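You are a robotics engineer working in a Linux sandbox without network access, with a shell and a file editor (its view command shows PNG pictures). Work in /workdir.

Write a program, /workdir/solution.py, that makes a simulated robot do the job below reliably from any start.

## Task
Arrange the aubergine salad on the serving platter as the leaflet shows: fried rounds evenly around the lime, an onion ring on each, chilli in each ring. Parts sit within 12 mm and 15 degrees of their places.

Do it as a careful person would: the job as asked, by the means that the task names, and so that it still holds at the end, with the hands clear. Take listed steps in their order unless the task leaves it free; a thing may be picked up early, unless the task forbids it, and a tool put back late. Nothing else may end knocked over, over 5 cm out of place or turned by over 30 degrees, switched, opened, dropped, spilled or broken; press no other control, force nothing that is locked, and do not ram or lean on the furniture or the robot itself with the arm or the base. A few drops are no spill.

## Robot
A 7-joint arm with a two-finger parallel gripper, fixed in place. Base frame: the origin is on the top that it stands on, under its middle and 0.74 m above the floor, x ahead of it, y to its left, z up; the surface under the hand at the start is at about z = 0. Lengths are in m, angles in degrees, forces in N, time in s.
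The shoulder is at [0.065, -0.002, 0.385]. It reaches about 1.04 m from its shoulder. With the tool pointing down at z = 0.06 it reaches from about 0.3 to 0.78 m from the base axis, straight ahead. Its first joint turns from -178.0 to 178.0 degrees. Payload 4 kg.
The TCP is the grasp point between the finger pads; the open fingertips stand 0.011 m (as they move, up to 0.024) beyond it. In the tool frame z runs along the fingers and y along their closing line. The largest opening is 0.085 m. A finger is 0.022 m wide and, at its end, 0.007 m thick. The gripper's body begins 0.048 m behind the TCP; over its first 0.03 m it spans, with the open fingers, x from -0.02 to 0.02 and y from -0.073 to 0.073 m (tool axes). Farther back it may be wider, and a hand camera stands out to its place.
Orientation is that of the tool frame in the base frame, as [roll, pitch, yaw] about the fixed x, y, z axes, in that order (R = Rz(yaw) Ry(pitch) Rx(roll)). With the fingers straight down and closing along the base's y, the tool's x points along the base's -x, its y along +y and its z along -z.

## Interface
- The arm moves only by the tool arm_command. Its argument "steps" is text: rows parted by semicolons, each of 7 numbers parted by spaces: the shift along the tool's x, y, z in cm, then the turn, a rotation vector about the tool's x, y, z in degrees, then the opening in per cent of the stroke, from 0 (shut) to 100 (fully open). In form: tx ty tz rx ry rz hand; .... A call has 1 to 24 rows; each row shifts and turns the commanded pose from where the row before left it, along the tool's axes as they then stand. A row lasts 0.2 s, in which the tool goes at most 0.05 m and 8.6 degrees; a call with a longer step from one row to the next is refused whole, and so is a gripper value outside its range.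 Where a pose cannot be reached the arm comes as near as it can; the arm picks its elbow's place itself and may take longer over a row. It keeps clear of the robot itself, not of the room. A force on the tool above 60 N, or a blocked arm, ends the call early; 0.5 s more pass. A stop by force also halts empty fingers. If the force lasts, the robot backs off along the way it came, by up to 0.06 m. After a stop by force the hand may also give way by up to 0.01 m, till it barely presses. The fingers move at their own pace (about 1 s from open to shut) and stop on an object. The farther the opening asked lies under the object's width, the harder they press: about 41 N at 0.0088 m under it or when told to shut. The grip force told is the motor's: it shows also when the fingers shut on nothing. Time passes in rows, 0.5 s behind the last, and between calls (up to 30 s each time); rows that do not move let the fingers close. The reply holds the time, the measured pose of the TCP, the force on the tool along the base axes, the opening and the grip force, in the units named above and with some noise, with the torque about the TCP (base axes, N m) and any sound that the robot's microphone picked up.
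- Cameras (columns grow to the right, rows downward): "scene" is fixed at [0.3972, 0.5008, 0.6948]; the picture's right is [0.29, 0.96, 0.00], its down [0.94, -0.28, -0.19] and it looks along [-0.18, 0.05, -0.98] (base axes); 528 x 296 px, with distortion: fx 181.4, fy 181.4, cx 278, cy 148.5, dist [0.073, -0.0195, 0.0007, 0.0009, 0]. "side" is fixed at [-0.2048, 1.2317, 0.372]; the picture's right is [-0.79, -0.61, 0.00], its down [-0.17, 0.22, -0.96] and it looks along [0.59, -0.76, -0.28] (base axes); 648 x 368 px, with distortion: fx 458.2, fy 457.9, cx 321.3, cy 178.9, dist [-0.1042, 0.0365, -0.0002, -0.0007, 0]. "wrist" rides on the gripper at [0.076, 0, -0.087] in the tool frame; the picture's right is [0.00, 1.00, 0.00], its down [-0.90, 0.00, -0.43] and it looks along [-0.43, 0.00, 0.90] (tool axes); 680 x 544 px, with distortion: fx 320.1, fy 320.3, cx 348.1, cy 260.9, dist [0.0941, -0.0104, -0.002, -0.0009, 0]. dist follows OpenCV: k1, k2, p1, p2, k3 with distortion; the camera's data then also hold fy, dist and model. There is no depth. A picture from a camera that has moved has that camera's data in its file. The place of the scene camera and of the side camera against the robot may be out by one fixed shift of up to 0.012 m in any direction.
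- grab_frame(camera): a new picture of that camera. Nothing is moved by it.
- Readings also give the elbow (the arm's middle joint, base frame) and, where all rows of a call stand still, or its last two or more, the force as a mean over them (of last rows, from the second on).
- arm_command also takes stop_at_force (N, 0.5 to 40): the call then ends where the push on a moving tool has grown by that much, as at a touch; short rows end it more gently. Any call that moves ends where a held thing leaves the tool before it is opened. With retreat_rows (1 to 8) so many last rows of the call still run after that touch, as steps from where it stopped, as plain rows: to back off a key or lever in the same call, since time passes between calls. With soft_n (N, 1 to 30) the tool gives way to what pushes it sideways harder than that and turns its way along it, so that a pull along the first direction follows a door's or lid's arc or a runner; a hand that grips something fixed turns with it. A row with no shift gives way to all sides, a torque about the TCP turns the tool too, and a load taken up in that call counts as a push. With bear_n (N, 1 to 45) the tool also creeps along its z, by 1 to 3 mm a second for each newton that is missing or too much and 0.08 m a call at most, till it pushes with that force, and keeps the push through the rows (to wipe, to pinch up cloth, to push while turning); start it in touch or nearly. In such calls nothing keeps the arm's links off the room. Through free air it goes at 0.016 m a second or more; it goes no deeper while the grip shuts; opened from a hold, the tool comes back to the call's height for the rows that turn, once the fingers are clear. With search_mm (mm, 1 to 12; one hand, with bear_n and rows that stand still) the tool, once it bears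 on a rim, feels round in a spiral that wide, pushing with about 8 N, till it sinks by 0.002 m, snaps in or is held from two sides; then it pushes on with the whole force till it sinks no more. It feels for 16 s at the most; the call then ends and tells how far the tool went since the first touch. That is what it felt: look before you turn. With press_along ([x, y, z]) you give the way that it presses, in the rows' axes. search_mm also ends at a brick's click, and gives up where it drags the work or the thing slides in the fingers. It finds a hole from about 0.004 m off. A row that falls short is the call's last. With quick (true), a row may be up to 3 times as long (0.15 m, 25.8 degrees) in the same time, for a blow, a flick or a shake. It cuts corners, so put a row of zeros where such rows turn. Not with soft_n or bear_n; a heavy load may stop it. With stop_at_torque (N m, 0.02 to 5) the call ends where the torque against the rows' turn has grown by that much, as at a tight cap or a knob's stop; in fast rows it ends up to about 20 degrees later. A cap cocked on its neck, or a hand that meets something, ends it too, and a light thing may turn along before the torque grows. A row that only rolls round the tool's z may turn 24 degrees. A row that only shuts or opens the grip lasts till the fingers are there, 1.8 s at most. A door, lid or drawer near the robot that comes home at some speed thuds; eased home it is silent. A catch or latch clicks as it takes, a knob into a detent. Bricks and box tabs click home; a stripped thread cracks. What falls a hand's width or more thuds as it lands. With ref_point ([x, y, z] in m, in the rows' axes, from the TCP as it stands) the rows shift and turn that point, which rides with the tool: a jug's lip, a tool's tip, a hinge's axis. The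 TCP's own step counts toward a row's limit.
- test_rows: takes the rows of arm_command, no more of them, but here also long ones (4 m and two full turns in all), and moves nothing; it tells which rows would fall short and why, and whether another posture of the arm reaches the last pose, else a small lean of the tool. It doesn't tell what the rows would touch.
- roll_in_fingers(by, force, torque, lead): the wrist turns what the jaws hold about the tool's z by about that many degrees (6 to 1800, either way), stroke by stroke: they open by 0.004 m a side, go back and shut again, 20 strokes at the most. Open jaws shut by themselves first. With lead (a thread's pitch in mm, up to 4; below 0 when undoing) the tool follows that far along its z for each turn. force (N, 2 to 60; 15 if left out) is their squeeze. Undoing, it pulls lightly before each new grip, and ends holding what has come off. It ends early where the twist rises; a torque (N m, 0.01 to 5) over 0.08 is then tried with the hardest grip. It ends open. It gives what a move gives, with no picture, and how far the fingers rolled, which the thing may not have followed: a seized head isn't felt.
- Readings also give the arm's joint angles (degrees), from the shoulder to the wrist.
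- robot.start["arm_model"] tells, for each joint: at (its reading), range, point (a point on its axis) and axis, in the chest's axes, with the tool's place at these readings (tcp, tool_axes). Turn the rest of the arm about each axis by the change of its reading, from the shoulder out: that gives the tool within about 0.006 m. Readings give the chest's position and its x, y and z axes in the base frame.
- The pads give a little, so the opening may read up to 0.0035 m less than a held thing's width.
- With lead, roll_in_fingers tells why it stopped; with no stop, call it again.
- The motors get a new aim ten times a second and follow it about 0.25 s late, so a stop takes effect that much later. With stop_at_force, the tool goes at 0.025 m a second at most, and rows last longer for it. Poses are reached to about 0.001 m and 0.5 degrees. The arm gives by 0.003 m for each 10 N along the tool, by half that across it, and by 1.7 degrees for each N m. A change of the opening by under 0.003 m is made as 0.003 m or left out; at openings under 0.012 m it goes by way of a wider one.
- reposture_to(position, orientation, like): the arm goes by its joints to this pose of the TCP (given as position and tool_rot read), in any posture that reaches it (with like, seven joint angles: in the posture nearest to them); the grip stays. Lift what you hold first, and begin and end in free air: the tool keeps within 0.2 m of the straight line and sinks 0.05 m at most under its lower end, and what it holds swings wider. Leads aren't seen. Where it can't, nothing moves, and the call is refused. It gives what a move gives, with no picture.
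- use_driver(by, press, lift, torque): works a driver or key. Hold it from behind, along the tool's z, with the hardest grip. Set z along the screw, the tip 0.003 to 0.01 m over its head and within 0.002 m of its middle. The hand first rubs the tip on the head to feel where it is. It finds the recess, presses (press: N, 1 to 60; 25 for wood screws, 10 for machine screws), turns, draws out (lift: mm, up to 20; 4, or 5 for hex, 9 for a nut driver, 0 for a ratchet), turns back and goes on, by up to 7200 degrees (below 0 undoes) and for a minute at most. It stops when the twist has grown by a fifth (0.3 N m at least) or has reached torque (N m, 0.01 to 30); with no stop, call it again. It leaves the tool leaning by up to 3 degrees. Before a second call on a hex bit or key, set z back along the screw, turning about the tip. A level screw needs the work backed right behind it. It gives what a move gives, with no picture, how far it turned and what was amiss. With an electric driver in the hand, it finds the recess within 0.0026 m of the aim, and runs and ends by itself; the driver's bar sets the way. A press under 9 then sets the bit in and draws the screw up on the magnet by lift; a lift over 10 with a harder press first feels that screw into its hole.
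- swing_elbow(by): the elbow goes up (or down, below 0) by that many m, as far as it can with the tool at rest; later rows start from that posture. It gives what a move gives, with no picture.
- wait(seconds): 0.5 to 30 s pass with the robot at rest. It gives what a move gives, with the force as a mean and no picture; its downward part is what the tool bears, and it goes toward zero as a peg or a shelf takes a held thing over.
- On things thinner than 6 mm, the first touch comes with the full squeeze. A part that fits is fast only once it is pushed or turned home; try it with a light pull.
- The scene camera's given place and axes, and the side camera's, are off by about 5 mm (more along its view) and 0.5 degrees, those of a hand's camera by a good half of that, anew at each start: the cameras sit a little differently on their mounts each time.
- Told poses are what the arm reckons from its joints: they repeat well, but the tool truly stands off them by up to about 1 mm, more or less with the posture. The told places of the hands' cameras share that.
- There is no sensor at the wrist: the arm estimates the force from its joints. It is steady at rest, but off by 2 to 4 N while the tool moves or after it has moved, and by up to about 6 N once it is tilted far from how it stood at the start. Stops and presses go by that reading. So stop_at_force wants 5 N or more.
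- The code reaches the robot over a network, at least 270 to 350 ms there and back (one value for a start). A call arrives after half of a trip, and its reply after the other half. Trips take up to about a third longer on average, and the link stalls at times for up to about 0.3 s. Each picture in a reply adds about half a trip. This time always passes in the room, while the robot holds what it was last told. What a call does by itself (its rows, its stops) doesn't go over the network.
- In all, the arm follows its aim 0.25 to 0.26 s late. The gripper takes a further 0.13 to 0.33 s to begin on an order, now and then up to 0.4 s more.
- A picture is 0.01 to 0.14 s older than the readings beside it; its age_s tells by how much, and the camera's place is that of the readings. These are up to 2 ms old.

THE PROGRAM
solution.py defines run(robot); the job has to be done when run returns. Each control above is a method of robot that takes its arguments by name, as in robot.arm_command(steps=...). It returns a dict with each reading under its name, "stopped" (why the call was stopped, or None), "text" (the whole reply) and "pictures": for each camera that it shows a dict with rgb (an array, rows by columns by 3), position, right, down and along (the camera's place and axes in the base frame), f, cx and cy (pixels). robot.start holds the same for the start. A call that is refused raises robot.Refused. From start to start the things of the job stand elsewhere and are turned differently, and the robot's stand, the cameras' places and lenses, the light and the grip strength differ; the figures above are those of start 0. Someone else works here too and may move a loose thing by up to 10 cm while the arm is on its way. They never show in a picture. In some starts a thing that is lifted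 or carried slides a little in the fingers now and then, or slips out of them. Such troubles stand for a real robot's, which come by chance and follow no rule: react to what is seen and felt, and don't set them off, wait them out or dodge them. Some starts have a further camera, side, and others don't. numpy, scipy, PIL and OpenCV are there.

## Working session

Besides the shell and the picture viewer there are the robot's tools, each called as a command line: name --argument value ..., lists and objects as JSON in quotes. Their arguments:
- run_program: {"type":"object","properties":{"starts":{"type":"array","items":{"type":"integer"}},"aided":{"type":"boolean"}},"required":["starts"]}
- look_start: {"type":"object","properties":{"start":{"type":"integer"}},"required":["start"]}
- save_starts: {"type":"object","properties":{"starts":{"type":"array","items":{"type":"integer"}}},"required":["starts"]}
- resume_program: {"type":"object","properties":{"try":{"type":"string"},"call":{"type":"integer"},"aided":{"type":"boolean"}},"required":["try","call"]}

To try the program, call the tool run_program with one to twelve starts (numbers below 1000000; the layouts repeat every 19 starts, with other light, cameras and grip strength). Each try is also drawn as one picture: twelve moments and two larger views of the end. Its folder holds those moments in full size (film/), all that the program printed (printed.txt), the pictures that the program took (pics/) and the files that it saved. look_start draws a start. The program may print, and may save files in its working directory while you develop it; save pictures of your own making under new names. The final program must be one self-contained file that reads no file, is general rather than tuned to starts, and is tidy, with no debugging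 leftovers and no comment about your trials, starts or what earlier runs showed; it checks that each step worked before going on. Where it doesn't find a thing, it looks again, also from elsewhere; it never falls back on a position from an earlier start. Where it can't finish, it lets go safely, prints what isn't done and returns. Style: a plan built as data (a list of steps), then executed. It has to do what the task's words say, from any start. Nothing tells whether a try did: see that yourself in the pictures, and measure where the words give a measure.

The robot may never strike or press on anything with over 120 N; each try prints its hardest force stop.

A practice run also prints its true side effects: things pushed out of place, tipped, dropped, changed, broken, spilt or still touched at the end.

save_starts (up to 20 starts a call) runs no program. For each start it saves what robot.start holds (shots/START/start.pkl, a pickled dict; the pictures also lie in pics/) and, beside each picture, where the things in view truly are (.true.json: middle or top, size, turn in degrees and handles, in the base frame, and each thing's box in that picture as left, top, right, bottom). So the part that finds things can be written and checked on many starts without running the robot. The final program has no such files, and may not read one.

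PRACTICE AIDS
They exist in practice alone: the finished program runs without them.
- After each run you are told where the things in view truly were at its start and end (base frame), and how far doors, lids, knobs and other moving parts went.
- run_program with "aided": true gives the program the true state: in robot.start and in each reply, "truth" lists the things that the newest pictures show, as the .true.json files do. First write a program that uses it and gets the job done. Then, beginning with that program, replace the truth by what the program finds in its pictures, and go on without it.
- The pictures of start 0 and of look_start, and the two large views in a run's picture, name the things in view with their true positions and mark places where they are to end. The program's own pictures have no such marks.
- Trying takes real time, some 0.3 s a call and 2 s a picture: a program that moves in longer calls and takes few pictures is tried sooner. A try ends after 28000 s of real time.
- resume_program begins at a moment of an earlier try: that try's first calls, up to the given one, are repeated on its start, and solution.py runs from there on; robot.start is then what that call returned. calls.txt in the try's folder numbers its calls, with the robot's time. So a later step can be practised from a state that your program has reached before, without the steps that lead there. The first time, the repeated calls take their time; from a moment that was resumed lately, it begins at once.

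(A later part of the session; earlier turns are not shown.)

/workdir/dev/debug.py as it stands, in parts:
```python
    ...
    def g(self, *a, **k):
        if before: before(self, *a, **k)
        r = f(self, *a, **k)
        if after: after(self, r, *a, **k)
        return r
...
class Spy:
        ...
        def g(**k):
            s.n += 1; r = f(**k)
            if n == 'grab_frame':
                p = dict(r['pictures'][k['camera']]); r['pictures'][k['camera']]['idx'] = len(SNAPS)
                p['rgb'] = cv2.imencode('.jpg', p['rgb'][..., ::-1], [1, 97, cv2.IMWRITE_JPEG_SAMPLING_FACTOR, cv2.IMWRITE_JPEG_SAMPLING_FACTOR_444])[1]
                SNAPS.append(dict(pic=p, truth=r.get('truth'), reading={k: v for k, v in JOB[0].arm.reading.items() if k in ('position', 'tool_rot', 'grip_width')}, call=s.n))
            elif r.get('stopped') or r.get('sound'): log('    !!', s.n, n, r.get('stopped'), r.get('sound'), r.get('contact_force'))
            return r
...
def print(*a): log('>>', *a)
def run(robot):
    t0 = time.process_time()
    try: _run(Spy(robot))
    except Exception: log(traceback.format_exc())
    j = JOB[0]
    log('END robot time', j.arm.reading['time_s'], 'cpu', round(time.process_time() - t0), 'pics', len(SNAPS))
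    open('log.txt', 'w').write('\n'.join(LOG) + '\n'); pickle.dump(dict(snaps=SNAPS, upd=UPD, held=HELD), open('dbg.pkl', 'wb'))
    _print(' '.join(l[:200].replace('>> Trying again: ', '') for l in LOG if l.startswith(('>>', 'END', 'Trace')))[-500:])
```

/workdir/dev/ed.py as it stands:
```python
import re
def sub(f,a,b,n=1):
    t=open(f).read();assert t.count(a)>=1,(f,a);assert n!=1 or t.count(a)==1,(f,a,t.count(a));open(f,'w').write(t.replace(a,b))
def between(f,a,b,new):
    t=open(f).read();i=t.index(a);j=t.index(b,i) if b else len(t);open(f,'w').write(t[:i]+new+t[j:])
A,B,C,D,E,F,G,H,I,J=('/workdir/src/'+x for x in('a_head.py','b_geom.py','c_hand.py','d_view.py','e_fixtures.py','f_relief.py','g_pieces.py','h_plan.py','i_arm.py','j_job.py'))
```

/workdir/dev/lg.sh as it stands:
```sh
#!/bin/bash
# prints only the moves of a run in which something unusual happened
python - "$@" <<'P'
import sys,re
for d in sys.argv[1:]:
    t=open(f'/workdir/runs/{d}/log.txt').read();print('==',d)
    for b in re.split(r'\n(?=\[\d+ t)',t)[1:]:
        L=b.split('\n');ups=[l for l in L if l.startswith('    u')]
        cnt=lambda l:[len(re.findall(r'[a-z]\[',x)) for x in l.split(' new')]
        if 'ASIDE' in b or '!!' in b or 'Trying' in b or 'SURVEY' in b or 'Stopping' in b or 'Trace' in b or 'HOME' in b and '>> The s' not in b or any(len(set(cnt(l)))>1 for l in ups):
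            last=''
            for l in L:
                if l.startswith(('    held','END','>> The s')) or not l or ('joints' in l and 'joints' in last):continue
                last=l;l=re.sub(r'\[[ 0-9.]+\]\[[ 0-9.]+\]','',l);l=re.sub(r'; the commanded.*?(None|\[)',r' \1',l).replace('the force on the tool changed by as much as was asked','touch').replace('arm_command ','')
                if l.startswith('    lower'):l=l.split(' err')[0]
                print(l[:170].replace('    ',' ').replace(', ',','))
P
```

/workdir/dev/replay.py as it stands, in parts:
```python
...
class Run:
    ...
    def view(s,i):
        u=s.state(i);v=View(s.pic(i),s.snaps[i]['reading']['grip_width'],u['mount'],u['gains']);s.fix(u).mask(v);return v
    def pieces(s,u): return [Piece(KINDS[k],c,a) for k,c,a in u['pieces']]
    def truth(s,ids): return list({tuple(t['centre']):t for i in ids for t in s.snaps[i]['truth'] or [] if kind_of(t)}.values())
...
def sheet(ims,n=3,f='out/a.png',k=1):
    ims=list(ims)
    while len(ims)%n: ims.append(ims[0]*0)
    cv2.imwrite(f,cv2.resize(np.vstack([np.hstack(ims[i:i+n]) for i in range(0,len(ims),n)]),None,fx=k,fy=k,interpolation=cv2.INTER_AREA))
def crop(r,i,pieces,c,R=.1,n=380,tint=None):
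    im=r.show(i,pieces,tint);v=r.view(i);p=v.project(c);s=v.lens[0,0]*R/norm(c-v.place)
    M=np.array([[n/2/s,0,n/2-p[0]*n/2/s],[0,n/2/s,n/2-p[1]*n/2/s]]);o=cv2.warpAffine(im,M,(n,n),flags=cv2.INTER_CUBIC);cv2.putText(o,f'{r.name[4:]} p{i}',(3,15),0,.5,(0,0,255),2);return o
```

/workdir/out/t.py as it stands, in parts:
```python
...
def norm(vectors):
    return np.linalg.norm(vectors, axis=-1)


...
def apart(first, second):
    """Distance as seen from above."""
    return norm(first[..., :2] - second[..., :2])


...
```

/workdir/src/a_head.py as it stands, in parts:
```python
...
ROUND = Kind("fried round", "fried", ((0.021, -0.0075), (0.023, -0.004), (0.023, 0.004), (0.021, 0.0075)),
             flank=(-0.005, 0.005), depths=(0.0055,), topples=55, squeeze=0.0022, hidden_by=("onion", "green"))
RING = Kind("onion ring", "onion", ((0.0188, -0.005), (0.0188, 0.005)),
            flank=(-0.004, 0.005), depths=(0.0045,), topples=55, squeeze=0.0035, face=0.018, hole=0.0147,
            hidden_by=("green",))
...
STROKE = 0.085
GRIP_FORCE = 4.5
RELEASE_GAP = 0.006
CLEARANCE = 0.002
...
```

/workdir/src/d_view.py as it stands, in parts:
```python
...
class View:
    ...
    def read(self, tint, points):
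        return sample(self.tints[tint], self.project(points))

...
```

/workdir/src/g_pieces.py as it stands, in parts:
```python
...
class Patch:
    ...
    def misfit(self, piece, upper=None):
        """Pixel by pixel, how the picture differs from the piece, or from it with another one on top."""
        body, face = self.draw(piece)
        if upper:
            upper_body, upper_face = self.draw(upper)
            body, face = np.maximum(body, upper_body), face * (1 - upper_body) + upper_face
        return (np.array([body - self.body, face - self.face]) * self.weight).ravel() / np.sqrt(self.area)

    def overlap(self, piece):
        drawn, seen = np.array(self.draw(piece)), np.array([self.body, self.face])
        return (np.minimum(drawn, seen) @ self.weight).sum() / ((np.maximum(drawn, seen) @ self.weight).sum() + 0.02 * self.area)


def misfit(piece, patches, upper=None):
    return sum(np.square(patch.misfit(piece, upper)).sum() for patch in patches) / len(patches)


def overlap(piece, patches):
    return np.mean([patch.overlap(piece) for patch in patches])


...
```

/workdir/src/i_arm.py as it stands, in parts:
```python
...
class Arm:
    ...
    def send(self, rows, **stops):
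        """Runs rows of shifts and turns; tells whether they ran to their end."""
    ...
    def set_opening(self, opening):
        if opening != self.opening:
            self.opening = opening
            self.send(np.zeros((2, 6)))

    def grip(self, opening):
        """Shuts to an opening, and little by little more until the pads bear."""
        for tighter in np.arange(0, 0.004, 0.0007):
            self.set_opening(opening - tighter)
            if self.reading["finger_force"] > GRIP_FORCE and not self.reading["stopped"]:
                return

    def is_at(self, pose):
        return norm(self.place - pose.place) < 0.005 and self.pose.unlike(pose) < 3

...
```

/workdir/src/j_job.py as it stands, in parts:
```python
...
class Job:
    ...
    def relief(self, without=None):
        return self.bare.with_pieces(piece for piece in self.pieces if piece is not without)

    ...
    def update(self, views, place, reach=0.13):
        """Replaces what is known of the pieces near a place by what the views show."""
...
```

```bash
cd /workdir && for s in 28 31 4; do echo $s; grep -h '^SQ' runs/022_start$s/log.txt | sed -E 's/SQ //; s/\| //g; s/([ !?])[34]([0-9]\.[0-9]\/)/\1\2/g'; done
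```

```text
28
32.6: 4.7/10 4.7/9 4.7/9 4.7/12 4.7/10 4.7/9 4.7/11 4.7/10 4.7/10 4.7/12 4.7/10 4.7/10
32.6: 6.1/16 5.6/19 6.1/16 5.6/18 6.1/16 6.1/15 5.6/17 6.1/15 6.1/14 5.6/15 5.6/17 5.6/15 31: 5.3/21 32.6: 5.6/12 30: 4.7/25 32.6: 5.6/12 29: 4.4/25 32.6: 5.3/12 27.5: 1.9/23 32.6: !3.3/1 25: 0.8/27 32.6: 3.3/1
32.6: 6.1/15 6.1/16 5.6/17 5.6/16 5.6/16 5.6/18 5.6/15 5.6/17 5.6/15 5.6/16 5.6/16 5.6/16
32.6: 5.6/12 5.3/14 5.3/12 5.3/12 5.3/12 5.3/12 5.3/12 4.7/9 4.7/11 4.7/10 4.7/9 4.7/9
32.6: 6.1/16 5.6/17 6.1/15 6.1/15 5.6/17 5.6/15 5.6/16 5.6/15 5.6/15 5.6/15 5.6/15 5.6/15
42.0: 4.8/9 4.5/12 4.8/10 4.5/11 4.5/10 4.5/9 4.5/12 4.5/9 4.5/12 4.5/9 4.5/9 4.5/12 4.5/10 4.5/9
42.0: 5.1/12 5.1/12 5.1/12 5.1/12 5.1/12 5.1/12 5.1/12 5.1/13 5.1/12 5.1/12 5.1/12 5.1/12 5.1/12 5.1/12
42.0: 4.5/12 4.8/9 4.8/9 4.8/9 4.5/12 4.8/10 4.5/12 4.8/10 4.5/12 4.8/10 4.5/12 4.8/10 4.8/9 4.5/11
31
32.6: 5.3/9 4.7/11 5.3/9 4.7/11 4.7/10 5.3/8 4.7/10 5.3/9 5.3/9 4.7/11 4.7/9 4.7/11 31: 4.3/16 32.6: 4.7/11 30: 4.0/23 32.6: 4.7/9 29: 3.7/25 32.6: 4.7/7 27.5: 2.3/23 32.6: 4.0/4 25: 0.4/25 32.6: 2.7/0
32.6: 5.6/16 5.6/15 5.6/15 5.6/14 5.6/14 5.6/15 5.6/12 5.6/15 5.6/12 5.3/14 5.3/12 4.7/11
32.6: 5.6/15 5.6/14 5.6/15 5.6/14 5.6/15 5.6/15 5.6/15 5.3/14 5.3/15 5.6/12 4.7/12 4.7/10
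42.0: 4.6/11 4.9/9 4.6/12 4.6/11 4.9/9 4.6/11 4.6/10 4.6/11 4.6/9 4.6/11 4.6/9 4.6/11 4.6/9 4.6/11
42.0: 4.9/11 4.9/12 4.9/12 4.9/11 4.9/11 4.9/12 4.9/11 4.9/11 4.9/12 4.9/11 4.9/12 4.9/12 4.9/12 4.9/11
42.0: 4.9/11 4.9/12 4.9/11 4.9/11 4.9/11 4.9/12 4.9/12 4.9/11 4.9/11 4.9/12 4.9/11 4.9/12 4.9/11 4.9/12
4
32.6: 5.6/10 5.6/10 5.6/10 5.6/10 5.6/10 5.6/10 5.6/11 5.3/11 5.6/9 5.3/10 5.3/9 5.3/9
32.6: 6.4/12 6.4/12 6.4/12 6.4/12 6.4/12 6.4/13 6.4/12 6.4/12 6.4/13 6.1/12 6.1/12 6.1/12 31: 5.6/18 32.6: 6.1/12 30: 6.1/17 32.6: 6.1/12 29: 5.3/26 32.6: 6.4/10 27.5: 5.3/26 32.6: 6.1/12 25: 5.3/25 32.6: 6.1/11
32.6: 5.3/8 5.3/8 5.3/8 5.3/7 5.3/7 5.3/8 5.3/8 5.3/8 5.3/8 5.3/7 5.3/7 5.3/8
32.6: 6.4/12 6.4/12 6.4/12 6.4/13 6.4/12 6.4/12 6.4/12 6.4/12 6.4/13 6.4/13 6.4/13 6.4/12
32.6: 5.6/10 5.6/11 5.3/10 5.3/9 5.3/9 5.3/8 5.3/9 5.3/8 5.3/8 5.3/8 5.3/8 4.7/9
42.0: 5.1/11 5.1/9 5.1/10 5.1/11 5.1/10 5.1/10 5.1/9 5.1/11 5.1/10 5.1/10 5.1/10 5.1/10 5.1/9 5.1/10
42.0: 5.1/9 5.1/10 5.1/9 5.1/10 4.8/10 5.1/10 5.1/9 5.1/10 4.8/11 5.1/10 5.1/11 5.1/10 5.1/9 4.8/10
42.0: 4.8/9 4.8/9 4.8/10 4.8/10 4.8/9 4.8/8 4.8/11 4.8/9 4.8/8 4.8/10 4.8/9 4.8/8 4.8/8 4.8/9
```

```bash
cd /workdir && python - <<'E'
exec(open('dev/ed.py').read())
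sub(A,"squeeze=0.0022,","squeeze=0.0038,")
sub(A,"squeeze=0.0035, face=0.018","squeeze=0.0049, face=0.018")
sub(A,"GRIP_FORCE = 4.5\n","")
between(I,"    def grip(self, opening):","    def is_at(",'''    def grip(self, opening):
        """Shuts to an opening, or a little more if that is so near the piece's width that the fingers would chatter."""
        self.set_opening(opening)
        if self.reading["stopped"]:
            self.send(np.zeros((3, 6)))
        if self.grips and self.reading["grip_width"] - opening < 0.0019:
            self.set_opening(self.reading["grip_width"] - 0.003)

''')
E
cat runs/01[89]*/log.txt | awk '/held grip (37.5|10.4)/{k=$3" "$4;n[k]++}END{for(k in n)print k,n[k]}' | sort | awk '{printf "%s/%.1f:%s ",$1,$2*1000,$3}'; echo; dev/lg.sh 019_start31 | grep -v '^ lower\|^ HOME' | cut -c1-130 | awk '/^\[|^>>|SURVEY/' | sed -E 's/^\[[0-9]+ t[0-9]+\] [a-z ]+[0-9]* ?[a-z]*: //; s/>> Trying again: /  !/; s/ pics.*platter r [0-9.]+//' | cut -c1-70 | tr '\n' ';' | cut -c1-4200
```

```text
10.4/12.3:7 10.4/12.4:4 10.4/12.5:1 10.4/12.7:32 10.4/12.8:2 10.4/12.9:30 10.4/13.2:93 10.4/13.3:49 10.4/13.5:2 10.4/13.6:1 10.4/13.7:25 10.4/14.1:3 37.5/39.9:5 37.5/40.0:15 37.5/40.3:4 37.5/40.4:22 37.5/40.5:17 37.5/40.7:5 37.5/40.8:1 
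lime[106,-99,23]t0 direct cost 2.5 lean 15 tw -23 z 45.5;  !the piece isn't where it was.;fried[94,98,20]t0 direct cost 2.4 lean 35 tw 0 z 38.6;fried[202,-31,8]t0 direct cost 2.9 lean 25 tw 12 z 26.9;  !the platter isn't where it was.;SURVEY u10 ['onion[-52,-146,13]t23'];fried[-35,99,20]t0 direct cost 3.2 lean 25 tw 0 z 38.9;fried[-106,99,20]t0 direct cost 4.2 lean 30 tw 0 z 38.8;  !the piece didn't come up.;fried[-104,30,20]t0 direct cost 4.2 lean 30 tw 0 z 38.8;  !DROP fried round.;fried[71,-89,20]t0 direct cost 2.6 lean 15 tw 0 z 38.4;  !the piece didn't come up.;onion[8,25,17]t0 direct cost 2.8 lean 30 tw 0 z 39.9;  !the platter isn't where it was.;onion[-52,-146,13]t23 direct cost 4.8 lean 35 tw 59 z 34.6;  !DROP onion ring.;onion[-36,297,46]t90 direct cost 13.7 lean 50 tw -72 z 64.6;  !the piece didn't come up.;onion[-33,300,44]t75 direct cost 24.4 lean -30 tw -118 z 62.9;  !the piece isn't where it was.;onion[-32,301,45]t75 direct cost 18.3 lean 35 tw 69 z 63.1;  !the piece didn't come up.;SURVEY u49 ['onion[-38,295,25]t90'];onion[-36,296,45]t90 direct cost 10.8 lean -30 tw 118 z 60.1;  !the piece isn't where it was.;onion[-33,299,44]t74 direct cost 25.0 lean 35 tw 66 z 62.4;  !the arm fell short.;onion[-36,296,45]t90 direct cost 14.7 lean -25 tw 119 z 63.2;  !the piece can't be taken as planned.;onion[-35,296,46]t90 direct cost 17.0 lean 45 tw -70 z 65.5;  !the piece didn't come up.;SURVEY u61 ['onion[-38,296,25]t90'];onion[-33,298,42]t65 direct cost 13.1 lean 30 tw -62 z 60.6;  !the piece didn't come up.;onion[-33,297,42]t66 direct cost 11.4 lean 25 tw -61 z 59.0;  !the piece didn't come up.;onion[-33,299,44]t74 direct cost 25.7 lean -35 tw -115 z 56.6;  !the piece can't be taken as planned.;onion[-33,298,42]t65 direct cost 11.1 lean 25 tw -59 z 59.0;  !the piece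 didn't come up.;SURVEY u74 ['onion[-38,295,25]t90'];onion[-33,297,42]t66 direct cost 11.0 lean 25 tw -58 z 59.0;  !the piece didn't come up.;onion[-33,298,42]t66 direct cost 10.8 lean 25 tw -60 z 59.0;  !the piece didn't come up.;onion[-35,296,46]t90 direct cost 15.7 lean -35 tw 114 z 58.6;  !the piece can't be taken as planned.;onion[-33,297,42]t66 direct cost 11.0 lean 25 tw -58 z 59.0;  !the piece didn't come up.;SURVEY u87 ['onion[-38,297,25]t90'];onion[-32,300,45]t73 ASIDE cost 23.6 lean 45 tw -75 z 58.7;  !the piece isn't where it was.;onion[-34,301,45]t79 direct cost 30.9 lean -35 tw 112 z 63.3;  !the piece isn't where it was.;onion[-33,300,44]t76 direct cost 33.1 lean 60 tw -76 z 58.3;  !the piece didn't come up.;onion[-33,300,44]t75 direct cost 33.4 lean -30 tw -117 z 62.7;  !the piece isn't where it was.;SURVEY u100 ['onion[-38,293,45]t90'];onion[-33,298,41]t65 direct cost 14.6 lean 20 tw -46 z 59.3;  !the piece didn't come up.;onion[-35,296,46]t90 direct cost 21.3 lean 45 tw -47 z 59.7;  !the piece didn't come up.;onion[-33,300,44]t75 direct cost 32.6 lean 30 tw 63 z 59.9;  !stopped in row 15: the held thing left the tool; the commanded pose;chilli[-212,89,6]t0 direct cost 10.5 lean 35 tw 0 z 28.9;  !DROP chilli piece.;onion[-51,363,26]t0 ASIDE cost 4.5 lean 35 tw 37 z 48.9;onion[-68,301,26]t0 ASIDE cost 3.0 lean 20 tw 0 z 48.9;fried[-51,363,14]t0 ASIDE cost 10.4 lean 30 tw 0 z 37.6;  !the piece can't be taken as planned.;fried[-69,302,14]t0 ASIDE cost 4.2 lean 20 tw -34 z 34.3;None ASIDE cost inf ;SURVEY u137 [];None ASIDE cost inf ;SURVEY u138 [];None ASIDE cost inf ;SURVEY u139 [];None ASIDE cost inf ;>> Stopping: what is needed can't be found or taken. Not done: fried r;
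```

```bash
cd /workdir && cat dev/bench.py - <<'E' | dev/t.sh
r=Run('019_start32');c=np.array([0.815, 0.243, 0.019]);ims=[]
_f=fit_piece
def fit_piece(g,pa,gr):
    p=_f(g,pa,gr)
    if g.kind is RING and apart(g.centre,c)<.025: print('  guess',(g.centre-c)*1000,round(g.tilt),'->',(p.centre-c)*1000,round(p.tilt),round(overlap(p,pa),2),round(misfit(p,pa),2),len(pa));L.append(p)
    return p
ns=[n for n,u in enumerate(r.upd) if any(norm(c-t['centre'])<.004 for t in r.truth(u['views']))]
for n in ns[:3]:
    u=r.upd[n];print(n,u['reach'],[(p.kind.name,round(p.tilt)) for p in r.pieces(u) if apart(p.centre,c)<.02]);L=[]
    views=[r.view(i) for i in u['views']]
    j=Job(type('R',(),dict(start={}))());j.fixtures=r.fix(u);j.bare=j.fixtures.relief();j.pieces=r.pieces(u);j.update(views,u['place'],u['reach'])
    if n==ns[0]:
        for i in u['views']: ims+=[crop(r,i,L[:1],c,.05,280),crop(r,i,[],c,.05,280,('onion','onion face','onion'))]
sheet(ims,4)
E
```

```text
29 0.13 []
  guess [ 1.6   2.   -0.44] 0 -> [0.32 1.18 0.8 ] 20 0.41 1.58 2
  guess [ 11.6  -20.    19.91] 90 -> [ 11.59 -19.66   7.2 ] 0 0.15 2.39 2
  guess [-8.4 14.   5.8] 90 -> [-1.72 13.61  5.8 ] 90 0.19 1.58 2
  guess [-4.4 16.   5.8] 90 -> [-3.59 13.65  5.8 ] 90 0.2 1.52 2
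  guess [ -4.4  -22.    19.81] 90 -> [ -2.49 -17.36  19.81] 90 0.23 1.86 2
  guess [-2.4  -6.   16.54] 90 -> [-2.84 -9.22 16.54] 90 0.16 2.59 2
30 0.13 []
  guess [ 2.02  1.54 -0.44] 0 -> [-0.54  3.13  4.72] 0 0.38 1.24 2
  guess [  2.02 -24.46   6.42] 0 -> [  0.18 -15.55  17.99] 54 0.27 1.34 2
  guess [14.02 -8.46 17.71] 90 -> [14.09 -8.27 17.71] 90 0.17 2.27 2
  guess [20.02 -6.46 17.47] 90 -> [17.82 -1.18 17.47] 90 0.15 2.12 2
  guess [ 10.02 -10.46  17.8 ] 90 -> [  9.97 -10.43  17.8 ] 90 0.18 2.16 2
  guess [ -7.98 -10.46  17.36] 90 -> [ -8.06 -10.23  17.36] 90 0.19 2.15 2
31 0.56 []
  guess [ 1.07  3.26 -1.46] 0 -> [-0.32  3.38  4.5 ] 0 0.31 1.98 4
  guess [-12.93 -14.74   4.54] 0 -> [-15.7  -11.7   17.83] 40 0.25 2.13 4
  guess [-4.93 23.26  5.8 ] 90 -> [ 2.18 22.57  5.8 ] 90 0.15 1.54 4
```

View /workdir/out/a.png

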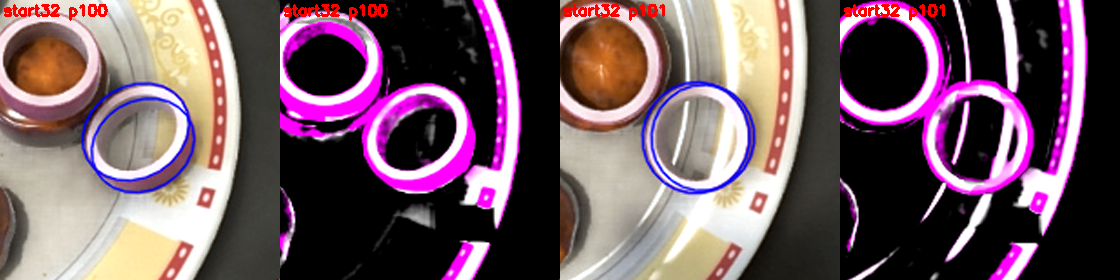

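```bash
cd /workdir && wc -l src/*.py && cat src/a_head.py src/b_geom.py src/c_hand.py
```

```text
  113 src/a_head.py
   81 src/b_geom.py
   49 src/c_hand.py
  112 src/d_view.py
  191 src/e_fixtures.py
   82 src/f_relief.py
  278 src/g_pieces.py
  267 src/h_plan.py
  116 src/i_arm.py
  402 src/j_job.py
 1691 total
"""Arranges the aubergine salad on the serving platter.

The hand's camera maps the counter. Each step of the plan then brings one piece to its place and
looks whether it sits there. The hand leans as far as the reach to the platter asks; a piece that
can't be taken with that lean, or that lies on its side, is first set down upright on the board.

Lengths are in metres, angles in degrees and places in the base frame, unless stated otherwise.
"""
from contextlib import suppress
from dataclasses import dataclass, field, replace
from functools import cached_property, lru_cache
from itertools import islice, product

import cv2
import numpy as np
from scipy import ndimage
from scipy.optimize import least_squares
from scipy.spatial.transform import Rotation, Slerp


@dataclass(frozen=True)
class Kind:
    """A kind of piece: a body of revolution, with heights counted from its middle."""
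    name: str
    tint: str
    outline: tuple          # (radius, height) pairs
    flank: tuple            # the heights between which the fingers bear on it
    depths: tuple           # how far the fingertips may reach below the flank's middle
    topples: float          # it falls upright if let go with less tilt than this
    squeeze: float          # how far under its width the fingers shut at first
    face: float = 0.0       # radius of its pale cut face
    hole: float = 0.0       # radius of its hole
    two_sided: bool = True
    hidden_by: tuple = ()   # the tints of what may hide it
    count: int = 5

    @property
    def radius(self):
        return max(radius for radius, _ in self.outline)

    @property
    def width(self):
        return 2 * self.radius

    @property
    def half_height(self):
        return self.outline[-1][1]


LIME = Kind("lime half", "green",
            ((0.007, -0.0105), (0.0135, -0.0065), (0.018, -0.001), (0.0204, 0.005), (0.021, 0.0105)),
            flank=(0.003, 0.0105), depths=(0.009,), topples=80, squeeze=0.0045, face=0.0195, two_sided=False,
            hidden_by=("glare",), count=1)
ROUND = Kind("fried round", "fried", ((0.021, -0.0075), (0.023, -0.004), (0.023, 0.004), (0.021, 0.0075)),
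             flank=(-0.005, 0.005), depths=(0.0055,), topples=55, squeeze=0.0038, hidden_by=("onion", "green"))
RING = Kind("onion ring", "onion", ((0.0188, -0.005), (0.0188, 0.005)),
            flank=(-0.004, 0.005), depths=(0.0045,), topples=55, squeeze=0.0049, face=0.018, hole=0.0147,
            hidden_by=("green",))
CHILLI = Kind("chilli piece", "green", ((0.0067, -0.0065), (0.0067, 0.0065)),
              flank=(-0.006, 0.006), depths=(0.0, 0.002, 0.005), topples=30, squeeze=0.003, face=0.0045)
KINDS = (LIME, ROUND, RING, CHILLI)

# The leaflet: where the rounds go, in the platter's own frame, and what is laid on what.
CIRCLE_RADIUS = 0.0565
CIRCLE_ANGLES = (18, 90, 162, 234, 306)
LIES_ON = {RING: ROUND, CHILLI: RING}

# The things on the counter. Profiles are radii and heights; a band or a rim is a radius and a height.
PLATTER_PROFILE = ((0, 0.081, 0.094, 0.12, 0.127), (0.006, 0.006, 0.016, 0.0212, 0.0212))
PLATTER_BAND = (0.1184, 0.0207)
PLATTER_PANELS = (15.0, 135.2, 251.8)
BOARD_SIZE = (0.28, 0.265)
BOARD_TOP = 0.012
BOARD_COLOUR = np.array([0.8, 0.655, 0.45])
BASKET_PROFILE = ((0, 0.046, 0.047, 0.052), (0.004, 0.004, 0.016, 0.016))
BASKET_RIM = (0.049, 0.015)
PRESS_SIZE = (0.123, 0.192)
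PRESS_TOP = 0.012
PRESS_POSTS = ((0, 0.075, 0), (0, -0.075, 0))
POST_PROFILE = ((0, 0.008, 0.009, 0.013), (0.168, 0.168, 0.06, 0.06))
LEAFLET_WIDTH = 0.425
LEAFLET_HEIGHT = 0.275
LEAFLET_DEPTH = 0.2
LEAFLET_SLOPE = 1.74
PRESS_KIT_PROFILE = ((0.03, 0.031, 0.1, 0.11), (0, 0.03, 0.03, 0.09))
LAMPLIGHT_GAINS = (1.1, 1.23, 1.4)

# The robot. Blocks of the hand have two ends, each (x0, x1, y0, y1, z) in the tool's frame.
UP = np.array([0.0, 0.0, 1.0])
SHOULDER = np.array([0.06, 0.0, 0.385])
UPPER_ARM, FOREARM, HAND_LENGTH = 0.4208, 0.3143, 0.3095
WRIST_RANGE = (0.28, 0.729)
PLINTH_SIZE, PLINTH_TOP = (0.28, 0.46), 0.12
STROKE = 0.085
RELEASE_GAP = 0.006
CLEARANCE = 0.002
HOVER = 0.035
FINGER_LINK = 0.05715
FINGER_WIDTH = 0.022
PALM = ((-0.013, 0.013, -0.025, 0.025, -0.048), (-0.025, 0.025, -0.042, 0.042, -0.092))
HAND_FITTINGS = (((0.06, 0.1, -0.015, 0.015, -0.081), (0.035, 0.1, -0.015, 0.015, -0.12)),
                 ((0.03, 0.087, -0.047, 0.047, -0.13), (0.03, 0.087, -0.047, 0.047, -0.165)),
                 ((-0.056, -0.03, -0.016, 0.016, -0.078), (-0.056, -0.03, -0.016, 0.016, -0.12)))
CAMERA_PLACE = np.array([0.0765, 0.0, -0.087])
CAMERA_AXES = np.column_stack([[0, 1, 0], [-0.9025, 0, -0.4307], [-0.4307, 0, 0.9025]])

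# The survey: places of the camera in the board's frame, each with a twist of the hand.
SURVEY = (((-0.03, -0.03, 0.42), 0), ((0.14, -0.1, 0.42), -35), ((-0.03, -0.2, 0.4), 30), ((-0.22, -0.05, 0.42), 60),
          ((-0.22, 0.15, 0.42), 0), ((-0.03, 0.22, 0.4), -40), ((-0.02, 0.27, 0.3), 0), ((0.03, 0.0, 0.33), 70))
TOLERANCE, TILT_TOLERANCE = 0.0085, 12
CROWDING = 15
MOST_MOVES, MOST_SURVEYS = 70, 10


# ---------------------------------------------------------------- geometry

def norm(vectors):
    return np.linalg.norm(vectors, axis=-1)


def unit(vectors):
    return vectors / np.maximum(norm(vectors), 1e-12)[..., None]


def ramp(value, low, high):
    """Rises from 0 at low to 1 at high."""
    return np.clip((value - low) / (high - low), 0, 1)


def wrap(angle, period=360):
    return (angle + period / 2) % period - period / 2


def bearing(vector):
    return np.degrees(np.arctan2(vector[..., 1], vector[..., 0]))


def towards(angle):
    """The level unit vector with this bearing."""
    angle = np.radians(angle)
    return np.stack([np.cos(angle), np.sin(angle), np.zeros_like(angle)], -1)


def at_height(point, height):
    return np.array([point[0], point[1], height])


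def apart(first, second):
    """Distance as seen from above."""
    return norm(first[..., :2] - second[..., :2])


def swing(axis):
    """The shortest rotation that takes the vertical to this axis."""
    pivot = np.cross(UP, axis)
    angle = np.arctan2(norm(pivot), axis[2])
    return Rotation.from_rotvec(angle * (unit(pivot) if norm(pivot) > 1e-9 else towards(0.0)))


def tool_axes(heading, lean):
    """Tool axes with the camera on the side of heading and the fingers leaning that way."""
    heading, lean = np.broadcast_arrays(np.asarray(heading, float), np.radians(lean))
    ahead, cos, sin = towards(heading), np.cos(lean)[..., None], np.sin(lean)[..., None]
    x, z = ahead * cos + UP * sin, ahead * sin - UP * cos
    return np.stack([x, np.cross(z, x), z], -1)


@dataclass
class Spot:
    """A place on the counter and a turn about the vertical."""
    centre: np.ndarray
    yaw: float = 0.0

    def axes(self):
        return np.column_stack([towards(self.yaw), towards(self.yaw + 90), UP])

    def to_base(self, points):
        return np.asarray(points) @ self.axes().T + at_height(self.centre, 0)

    def to_own(self, points):
        return (points - at_height(self.centre, 0)) @ self.axes()


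def level_grid(centre, reach, cell, height):
    steps = np.arange(-reach, reach + cell / 2, cell)
    x, y = np.meshgrid(centre[0] + steps, centre[1] + steps, indexing="ij")
    return np.stack([x, y, np.full_like(x, height)], -1)


def revolve(outline, count=24):
    """Points on the circles that (radius, height) pairs describe about the vertical."""
    radii, heights = np.array(outline, float).T[..., None, None]
    return (radii * towards(np.arange(count) * 360 / count) + heights * UP).reshape(-1, 3)


# ---------------------------------------------------------------- the hand's shape

def fingertip(opening):
    """How far the fingertips stand beyond the TCP: they swing forward as they shut."""
    return 0.0252 - FINGER_LINK + np.sqrt(FINGER_LINK ** 2 - (opening / 2 - 0.005) ** 2)


def finger_blocks(opening):
    """The fingers and their linkage as tapered blocks."""
    gap, tip, half = opening / 2, fingertip(opening), FINGER_WIDTH / 2
    elbow = 0.062 + 0.13 * opening
    left = [((-half, half, gap, gap + 0.007, tip), (-half, half, gap, gap + 0.007, tip - 0.038)),
            ((-half, half, gap, gap + 0.013, tip - 0.005), (-0.013, 0.013, gap, gap + 0.028, tip - 0.04)),
            ((-0.015, 0.015, gap, gap + 0.031, tip - 0.04), (-0.02, 0.02, gap / 2, elbow, -0.06)),
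            ((-0.02, 0.02, gap / 2, elbow, -0.06), (-0.02, 0.02, 0, elbow - 0.005, -0.092))]
    right = [tuple((x0, x1, -y0, -y1, z) for x0, x1, y0, y1, z in block) for block in left]
    return left + right


def block_points(block, spacing):
    """Points on the surface of a tapered block."""
    near, far = np.array(block)
    sizes = np.abs([far[1] - far[0], far[3] - far[2], far[4] - near[4]])
    shares = np.array(list(product(*(np.linspace(0, 1, int(np.ceil(s / spacing)) + 1) for s in sizes))))
    a, b, c = shares[((shares == 0) | (shares == 1)).any(1)].T
    x0, x1, y0, y1, z = (near + c[:, None] * (far - near)).T
    return np.column_stack([x0 + a * (x1 - x0), y0 + b * (y1 - y0), z])


@lru_cache(maxsize=None)
def hand_points(narrow, wide):
    """Points on the hand and wrist, for fingers that move between two openings."""
    points = [block_points(block, 0.008) for block in (PALM, *HAND_FITTINGS)]
    points += [block_points(block, 0.004) for block in finger_blocks(narrow) + finger_blocks(wide)]
    points.append(revolve([(0.04 if back < 0.13 else 0.048, -back) for back in np.arange(0.09, 0.37, 0.01)], 32))
    return np.vstack(points)


@lru_cache(maxsize=None)
def underside(narrow, wide, lean):
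    """The points of the leaning hand that show from below; those far from the fingertips hang a little lower."""
    points, axes = hand_points(narrow, wide), tool_axes(0, lean)
    points = points[np.argsort(points @ axes[2])]
    far = ramp(-points[:, 2:], 0.02, 0.07)
    cell = np.where(far > 0, 0.008, 0.002)
    _, lowest = np.unique(np.hstack([np.round(points @ axes[:2].T / cell), cell]), axis=0, return_index=True)
    return np.float32(points - 0.006 * far * axes[2])[lowest]
```

```bash
cd /workdir && cat src/g_pieces.py
```

```text
# ---------------------------------------------------------------- finding the pieces

DIRECTIONS = np.float32(towards(np.arange(0.0, 360, 15))[:, :2])
SIDEWAYS = 0.01 * np.eye(3)[:2]


@lru_cache(maxsize=None)
def surface_points(kind, spacing):
    corners = np.array([(kind.hole, -kind.half_height), *kind.outline, (kind.hole, kind.half_height)])
    section = np.vstack([np.linspace(a, b, int(norm(b - a) / spacing) + 2) for a, b in zip(corners, corners[1:])])
    return revolve(np.unique(section, axis=0), int(2 * np.pi * kind.radius / spacing) + 4)


@lru_cache(maxsize=None)
def drawing_circles(kind):
    """The circles of a kind's upper and lower face, of its hole at both ends, and of its body."""
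    ends = [(radius, side * kind.half_height) for radius in (kind.face, kind.hole) for side in (1, -1)]
    return revolve(ends + list(kind.outline)).reshape(-1, 24, 3)


@dataclass(eq=False)
class Piece:
    kind: Kind
    centre: np.ndarray
    axis: np.ndarray = field(default_factory=UP.copy)

    @property
    def tilt(self):
        return np.degrees(np.arccos(np.clip(self.axis[2], -1, 1)))

    def to_base(self, points):
        return points @ swing(self.axis).as_matrix().T + self.centre

    def moved(self, shift, turn=np.zeros(3)):
        axis = Rotation.from_rotvec(turn).apply(self.axis)
        return Piece(self.kind, self.centre + shift, -axis if self.kind.two_sided and axis[2] < 0 else axis)

    def settled(self, ground):
        """The piece, lowered or raised till it rests on the ground. What it only abuts doesn't count."""
        points = self.to_base(surface_points(self.kind, 0.004))
        under = ground.at(points + (self.centre - points) * 0.003 / self.kind.radius)
        return self.moved((under - points[:, 2]).max() * UP)

    def steady(self, ground):
        """Whether it rests on the ground all round its middle."""
        points = self.to_base(surface_points(self.kind, 0.004))
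        gaps = points[:, 2] - ground.at(points + (self.centre - points) * 0.003 / self.kind.radius)
        bearing_points = points[gaps < gaps.min() + 0.002] - self.centre
        return abs(gaps.min()) < 0.003 and (bearing_points[:, :2] @ DIRECTIONS.T).max(0).min() > 0

    def propped(self, ground):
        """Whether there is something under its raised side."""
        points = self.to_base(surface_points(self.kind, 0.004))
        raised = points[(points - self.centre) @ unit(self.axis * [1, 1, 0]) < 0]
        under = ground.at(raised + (raised - self.centre) * 0.003 / self.kind.radius)
        return np.any((under > raised[:, 2] - 0.004) & (under > ground.at(points[points[:, 2].argmin()]) + 0.003))


class Patch:
    """The part of a view around a piece, against which poses of the piece are tried."""

    def __init__(self, view, piece, others=(), spread=0.7):
        kind, self.view = piece.kind, view
        outline = view.project(piece.to_base(revolve(kind.outline)))
        size = spread * np.ptp(outline, axis=0).max() + 4
        steps = np.linspace(-size, size, int(min(58 * spread, 2 * size)))
        pixels = (np.dstack(np.meshgrid(steps, steps)) + view.project(piece.centre)).reshape(-1, 2)
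        self.reaches = DIRECTIONS @ np.float32(pixels.T)
        self.blur = max(2.5, 1.5 * (steps[1] - steps[0]))
        self.body = sample(view.tints[kind.tint], pixels)
        self.face = sample(view.tints[kind.tint + " face"], pixels) if kind.face else 0 * self.body
        self.weight = sample(view.clear, pixels)
        drawn, _ = self.draw(piece)
        self.area = drawn.sum() + 1e-6
        self.in_sight = self.weight @ drawn / self.area
        for tint in kind.hidden_by:
            self.weight *= 1 - ramp(sample(view.tints[tint], pixels) - self.body, 0, 0.5)
        for other in others:
            if other.kind.tint == kind.tint and apart(other.centre, piece.centre) < 0.08:
                self.weight *= 1 - self.draw(other)[0]

    def cover(self, corners, growth=0.0):
        """How far each pixel is covered by the convex hull of some points in the picture."""
        limits = (corners.reshape(-1, 2) @ DIRECTIONS.T).max(0) + growth
        return np.clip(0.5 - (self.reaches - np.float32(limits)[:, None]).max(0) / self.blur, 0, 1)

    def draw(self, piece):
        kind = piece.kind
        circles = self.view.project(piece.to_base(drawing_circles(kind)))
        from_below = int((self.view.place - piece.centre) @ piece.axis < 0)
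        body = self.cover(circles[4:], 0.5)
        face = self.cover(circles[from_below]) if kind.face and (kind.two_sided or not from_below) else 0 * body
        if kind.hole:
            body = body - np.minimum(self.cover(circles[2], -0.5), self.cover(circles[3], -0.5))
            face = face - self.cover(circles[2 + from_below])
        return body, face

    def misfit(self, piece, upper=None):
        """Pixel by pixel, how the picture differs from the piece, or from it with another one on top."""
        body, face = self.draw(piece)
        if upper:
            upper_body, upper_face = self.draw(upper)
            body, face = np.maximum(body, upper_body), face * (1 - upper_body) + upper_face
        return (np.array([body - self.body, face - self.face]) * self.weight).ravel() / np.sqrt(self.area)

    def overlap(self, piece):
        drawn, seen = np.array(self.draw(piece)), np.array([self.body, self.face])
        return (np.minimum(drawn, seen) @ self.weight).sum() / ((np.maximum(drawn, seen) @ self.weight).sum() + 0.02 * self.area)


def misfit(piece, patches, upper=None):
    return sum(np.square(patch.misfit(piece, upper)).sum() for patch in patches) / len(patches)


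def overlap(piece, patches):
    return np.mean([patch.overlap(piece) for patch in patches])


def best_posed(posed, size, patches):
    """The pieces posed(x) that fit the patches best, for a small vector x of this size."""
    def misses(x):
        trial = posed(x)
        return np.concatenate([12 * patch.misfit(*trial) for patch in patches] + [x])

    def slopes(x):
        here = misses(x)
        return np.column_stack([(misses(x + step) - here) / 0.02 for step in 0.02 * np.eye(size)])

    return posed(least_squares(misses, np.zeros(size), slopes, ftol=0.002, max_nfev=15).x)


def refine(piece, patches, shifts, turns=np.zeros((0, 3))):
    """Fits a pose to the patches. Shifts and turns (rad) span the ways, and likely amounts, of change."""
    count = len(shifts)
    return best_posed(lambda x: [piece.moved(x[:count] @ shifts, x[count:] @ turns)], count + len(turns), patches)[0]


def tilted_trials(level, patches, ground):
    """The few tilted poses, on the line of sight to a level piece, that look most like the patches."""
    kind = level.kind
    uneven = np.ptp(ground.at(level.centre + revolve([(kind.radius + 0.004, 0), (kind.radius / 2, 0)]))) > 0.003
    tilts = (20, 40, 65, 90) if uneven else (90,)
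    if not kind.two_sided:
        tilts = (20, 50, 90, 170)
    sight = unit(sum(unit(patch.view.place - level.centre) for patch in patches))
    trials = [level.moved(0, tilt * towards(way)) for tilt, way in product(np.radians(tilts), np.arange(0.0, 360, 30))]
    trials = [trial.moved(sight * (trial.settled(ground).centre - level.centre)[2] / sight[2]) for trial in trials]
    return sorted(trials, key=lambda trial: misfit(trial, patches))[:len(tilts)]


def refine_tilted(piece, patches):
    if piece.kind.two_sided and piece.tilt > 80:
        return refine(piece, patches, SIDEWAYS, 0.3 * UP[None])
    return refine(piece, patches, np.diag([0.01, 0.01, 0.001]), 0.3 * swing(piece.axis).apply(np.eye(3)[:2]))


def fit_piece(guess, patches, ground):
    """The pose that explains the patches best: level, unless it can't lie so or a tilted one does clearly better."""
    level = refine(refine(Piece(guess.kind, guess.centre), patches, SIDEWAYS).settled(ground), patches, SIDEWAYS)
    if guess.tilt > 80:
        trials = [guess.moved(0, turn * UP) for turn in np.radians(np.arange(0, 180, 45))]
    else:
        trials = tilted_trials(level, patches, ground)
    tilted = min((refine_tilted(trial, patches) for trial in trials), key=lambda fit: misfit(fit, patches))
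    doubt = 0.008 if tilted.tilt > 80 or tilted.propped(ground) else 0.08
    telling = guess.kind.width * np.sin(np.radians(min(tilted.tilt, 90))) > 0.007
    share = 0.7 if level.steady(ground) else 1.1
    return tilted if telling and misfit(tilted, patches) + doubt < share * misfit(level, patches) else level


def fit_stack(kind, seen, patches):
    """Tries a seen piece as two, the upper one of this kind. Gives the share of the misfit that remains, and both."""
    def stacked(offset, axis):
        lower = seen.moved(-offset / 2 * (kind is seen.kind))
        return lower, Piece(kind, lower.centre + offset + (seen.kind.half_height + kind.half_height) * UP, axis)

    def pair_misfit(pair):
        return misfit(pair[0], patches, pair[1])

    def refined(lower, upper):
        return best_posed(lambda x: (lower.moved(x[:2] @ SIDEWAYS), upper.moved(x[2:4] @ SIDEWAYS, x[4] * UP)), 5, patches)

    offsets = level_grid((0, 0), 0.018, 0.006, 0).reshape(-1, 3)
    axes = [UP, *towards(np.arange(0.0, 180, 45))] if kind is CHILLI else [UP]
    trials = sorted((stacked(offset, axis) for offset, axis in product(offsets, axes)), key=pair_misfit)
    pair = min((refined(*trial) for trial in trials[:4]), key=pair_misfit)
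    return pair_misfit(pair) / misfit(seen, patches), pair


def fit_held(piece, view, closing):
    """The pose of a piece that may have slid or swivelled between fingers that close along a line."""
    across = unit(np.cross(closing, view.place - piece.centre))
    shifts = np.array([0.005 * across, 0.001 * closing])
    slid = refine(piece, [Patch(view, piece)], shifts)
    patches = [Patch(view, slid)]
    slid = refine(slid, patches, shifts)
    turned = min((slid.moved(0, angle * closing) for angle in np.radians(np.arange(-75, 91, 15))),
                 key=lambda trial: misfit(trial, patches))
    turned = refine(turned, patches, shifts, 0.3 * closing[None])
    return turned if misfit(turned, patches) < 0.5 * misfit(slid, patches) - 0.03 else slid


def likely_places(kind, views, grid, ground):
    """Places on the grid where a blot of the kind's colour and size shows, the clearest first."""
    cell = grid[1, 0, 0] - grid[0, 0, 0]
    points = grid + (ground.at(grid) + kind.half_height)[..., None] * UP
    tint, seen = from_above(views, kind.tint, points)
    for other in kind.hidden_by:
        seen *= 1 - ramp(from_above(views, other, points)[0] - tint, 0, 1)
    radius = norm(level_grid((0, 0), cell * round(0.034 / cell), cell, 0))
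    on = (radius >= kind.hole) & (radius < kind.radius)
    off = (radius < kind.hole - 0.005) | (abs(radius - kind.radius - 0.007) < 0.003)
    score = mean_under(tint, seen, on) - mean_under(tint, seen, off)
    peaks = (score > 0.22) & (score == cv2.dilate(score, disc(0.7 * kind.radius / cell)))
    return points[peaks][np.argsort(-score[peaks])]


def patches_of(piece, views, others, spread=0.7):
    """The piece's patches in the nearest views that show most of it."""
    patches = [Patch(view, piece, others, spread) for view in views if view.sees(piece.centre[None])[0]]
    return sorted((patch for patch in patches if patch.in_sight > 0.6),
                  key=lambda patch: norm(patch.view.place - piece.centre) / patch.in_sight)[:4]


@dataclass
class Search:
    """A search of some views for the pieces within reach of a place, which adds to those already found."""
    views: list
    bare: Relief
    centre: np.ndarray
    reach: float
    found: list

    def run(self, expected):
        """Gives all pieces. Expected ones need less proof; if one is short, it may lie on its like or stand on edge."""
        grid = level_grid(self.centre, self.reach + 0.03, 0.002, 0)
        for rank, kind in enumerate(KINDS):
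            ground = self.bare.with_pieces(piece for piece in self.found if piece.kind in KINDS[:rank])
            self.try_guesses([Piece(kind, place) for place in likely_places(kind, self.views, grid, ground)], ground, 0.45)
            self.try_guesses([Piece(kind, piece.centre) for piece in expected if piece.kind is kind], ground, 0.3)
            if kind in missing_kinds(self.found):
                self.try_stacks(kind)
            if kind in missing_kinds(self.found) and kind in (ROUND, RING):
                top = replace(kind, outline=((kind.half_height, 1.8 * kind.radius),), hole=0)
                places = likely_places(top, self.views, grid, self.bare) - 0.8 * kind.radius * UP
                self.try_guesses([Piece(kind, place, towards(0.0)) for place in places], ground, 0.42, tries=30)
        return self.found

    def is_open(self, guess):
        """Whether a piece could be at this place, and none of its colour has been found there."""
        return apart(guess.centre, self.centre) < self.reach and self.bare.at(guess.centre) < 0.04 and not any(
            other.kind.tint == guess.kind.tint and apart(other.centre, guess.centre) < other.kind.radius
            for other in self.found)

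    def try_guesses(self, guesses, ground, proof, tries=12):
        for guess in islice(filter(self.is_open, guesses), tries):
            patches = patches_of(guess, self.views, self.found)
            if patches and overlap(guess, patches) > 0.1:
                piece = fit_piece(guess, patches, ground)
                if overlap(piece, patches) > proof:
                    self.found.append(piece)

    def try_stacks(self, kind):
        fits = [(0.7, self.found)]
        for seen in self.found:
            if seen.kind.tint == kind.tint and seen.kind is not CHILLI and apart(seen.centre, self.centre) < self.reach:
                others = [piece for piece in self.found if piece is not seen]
                patches = patches_of(seen, self.views, others, spread=1.0)
                if len(patches) > 1:
                    share, pair = fit_stack(kind, seen, patches)
                    fits.append((share, others + list(pair)))
        self.found = min(fits, key=lambda fit: fit[0])[1]


def missing_kinds(pieces):
    """A kind for each piece that the salad needs and that isn't among these."""
    return [kind for kind in KINDS for _ in range(kind.count - sum(piece.kind is kind for piece in pieces))]
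```

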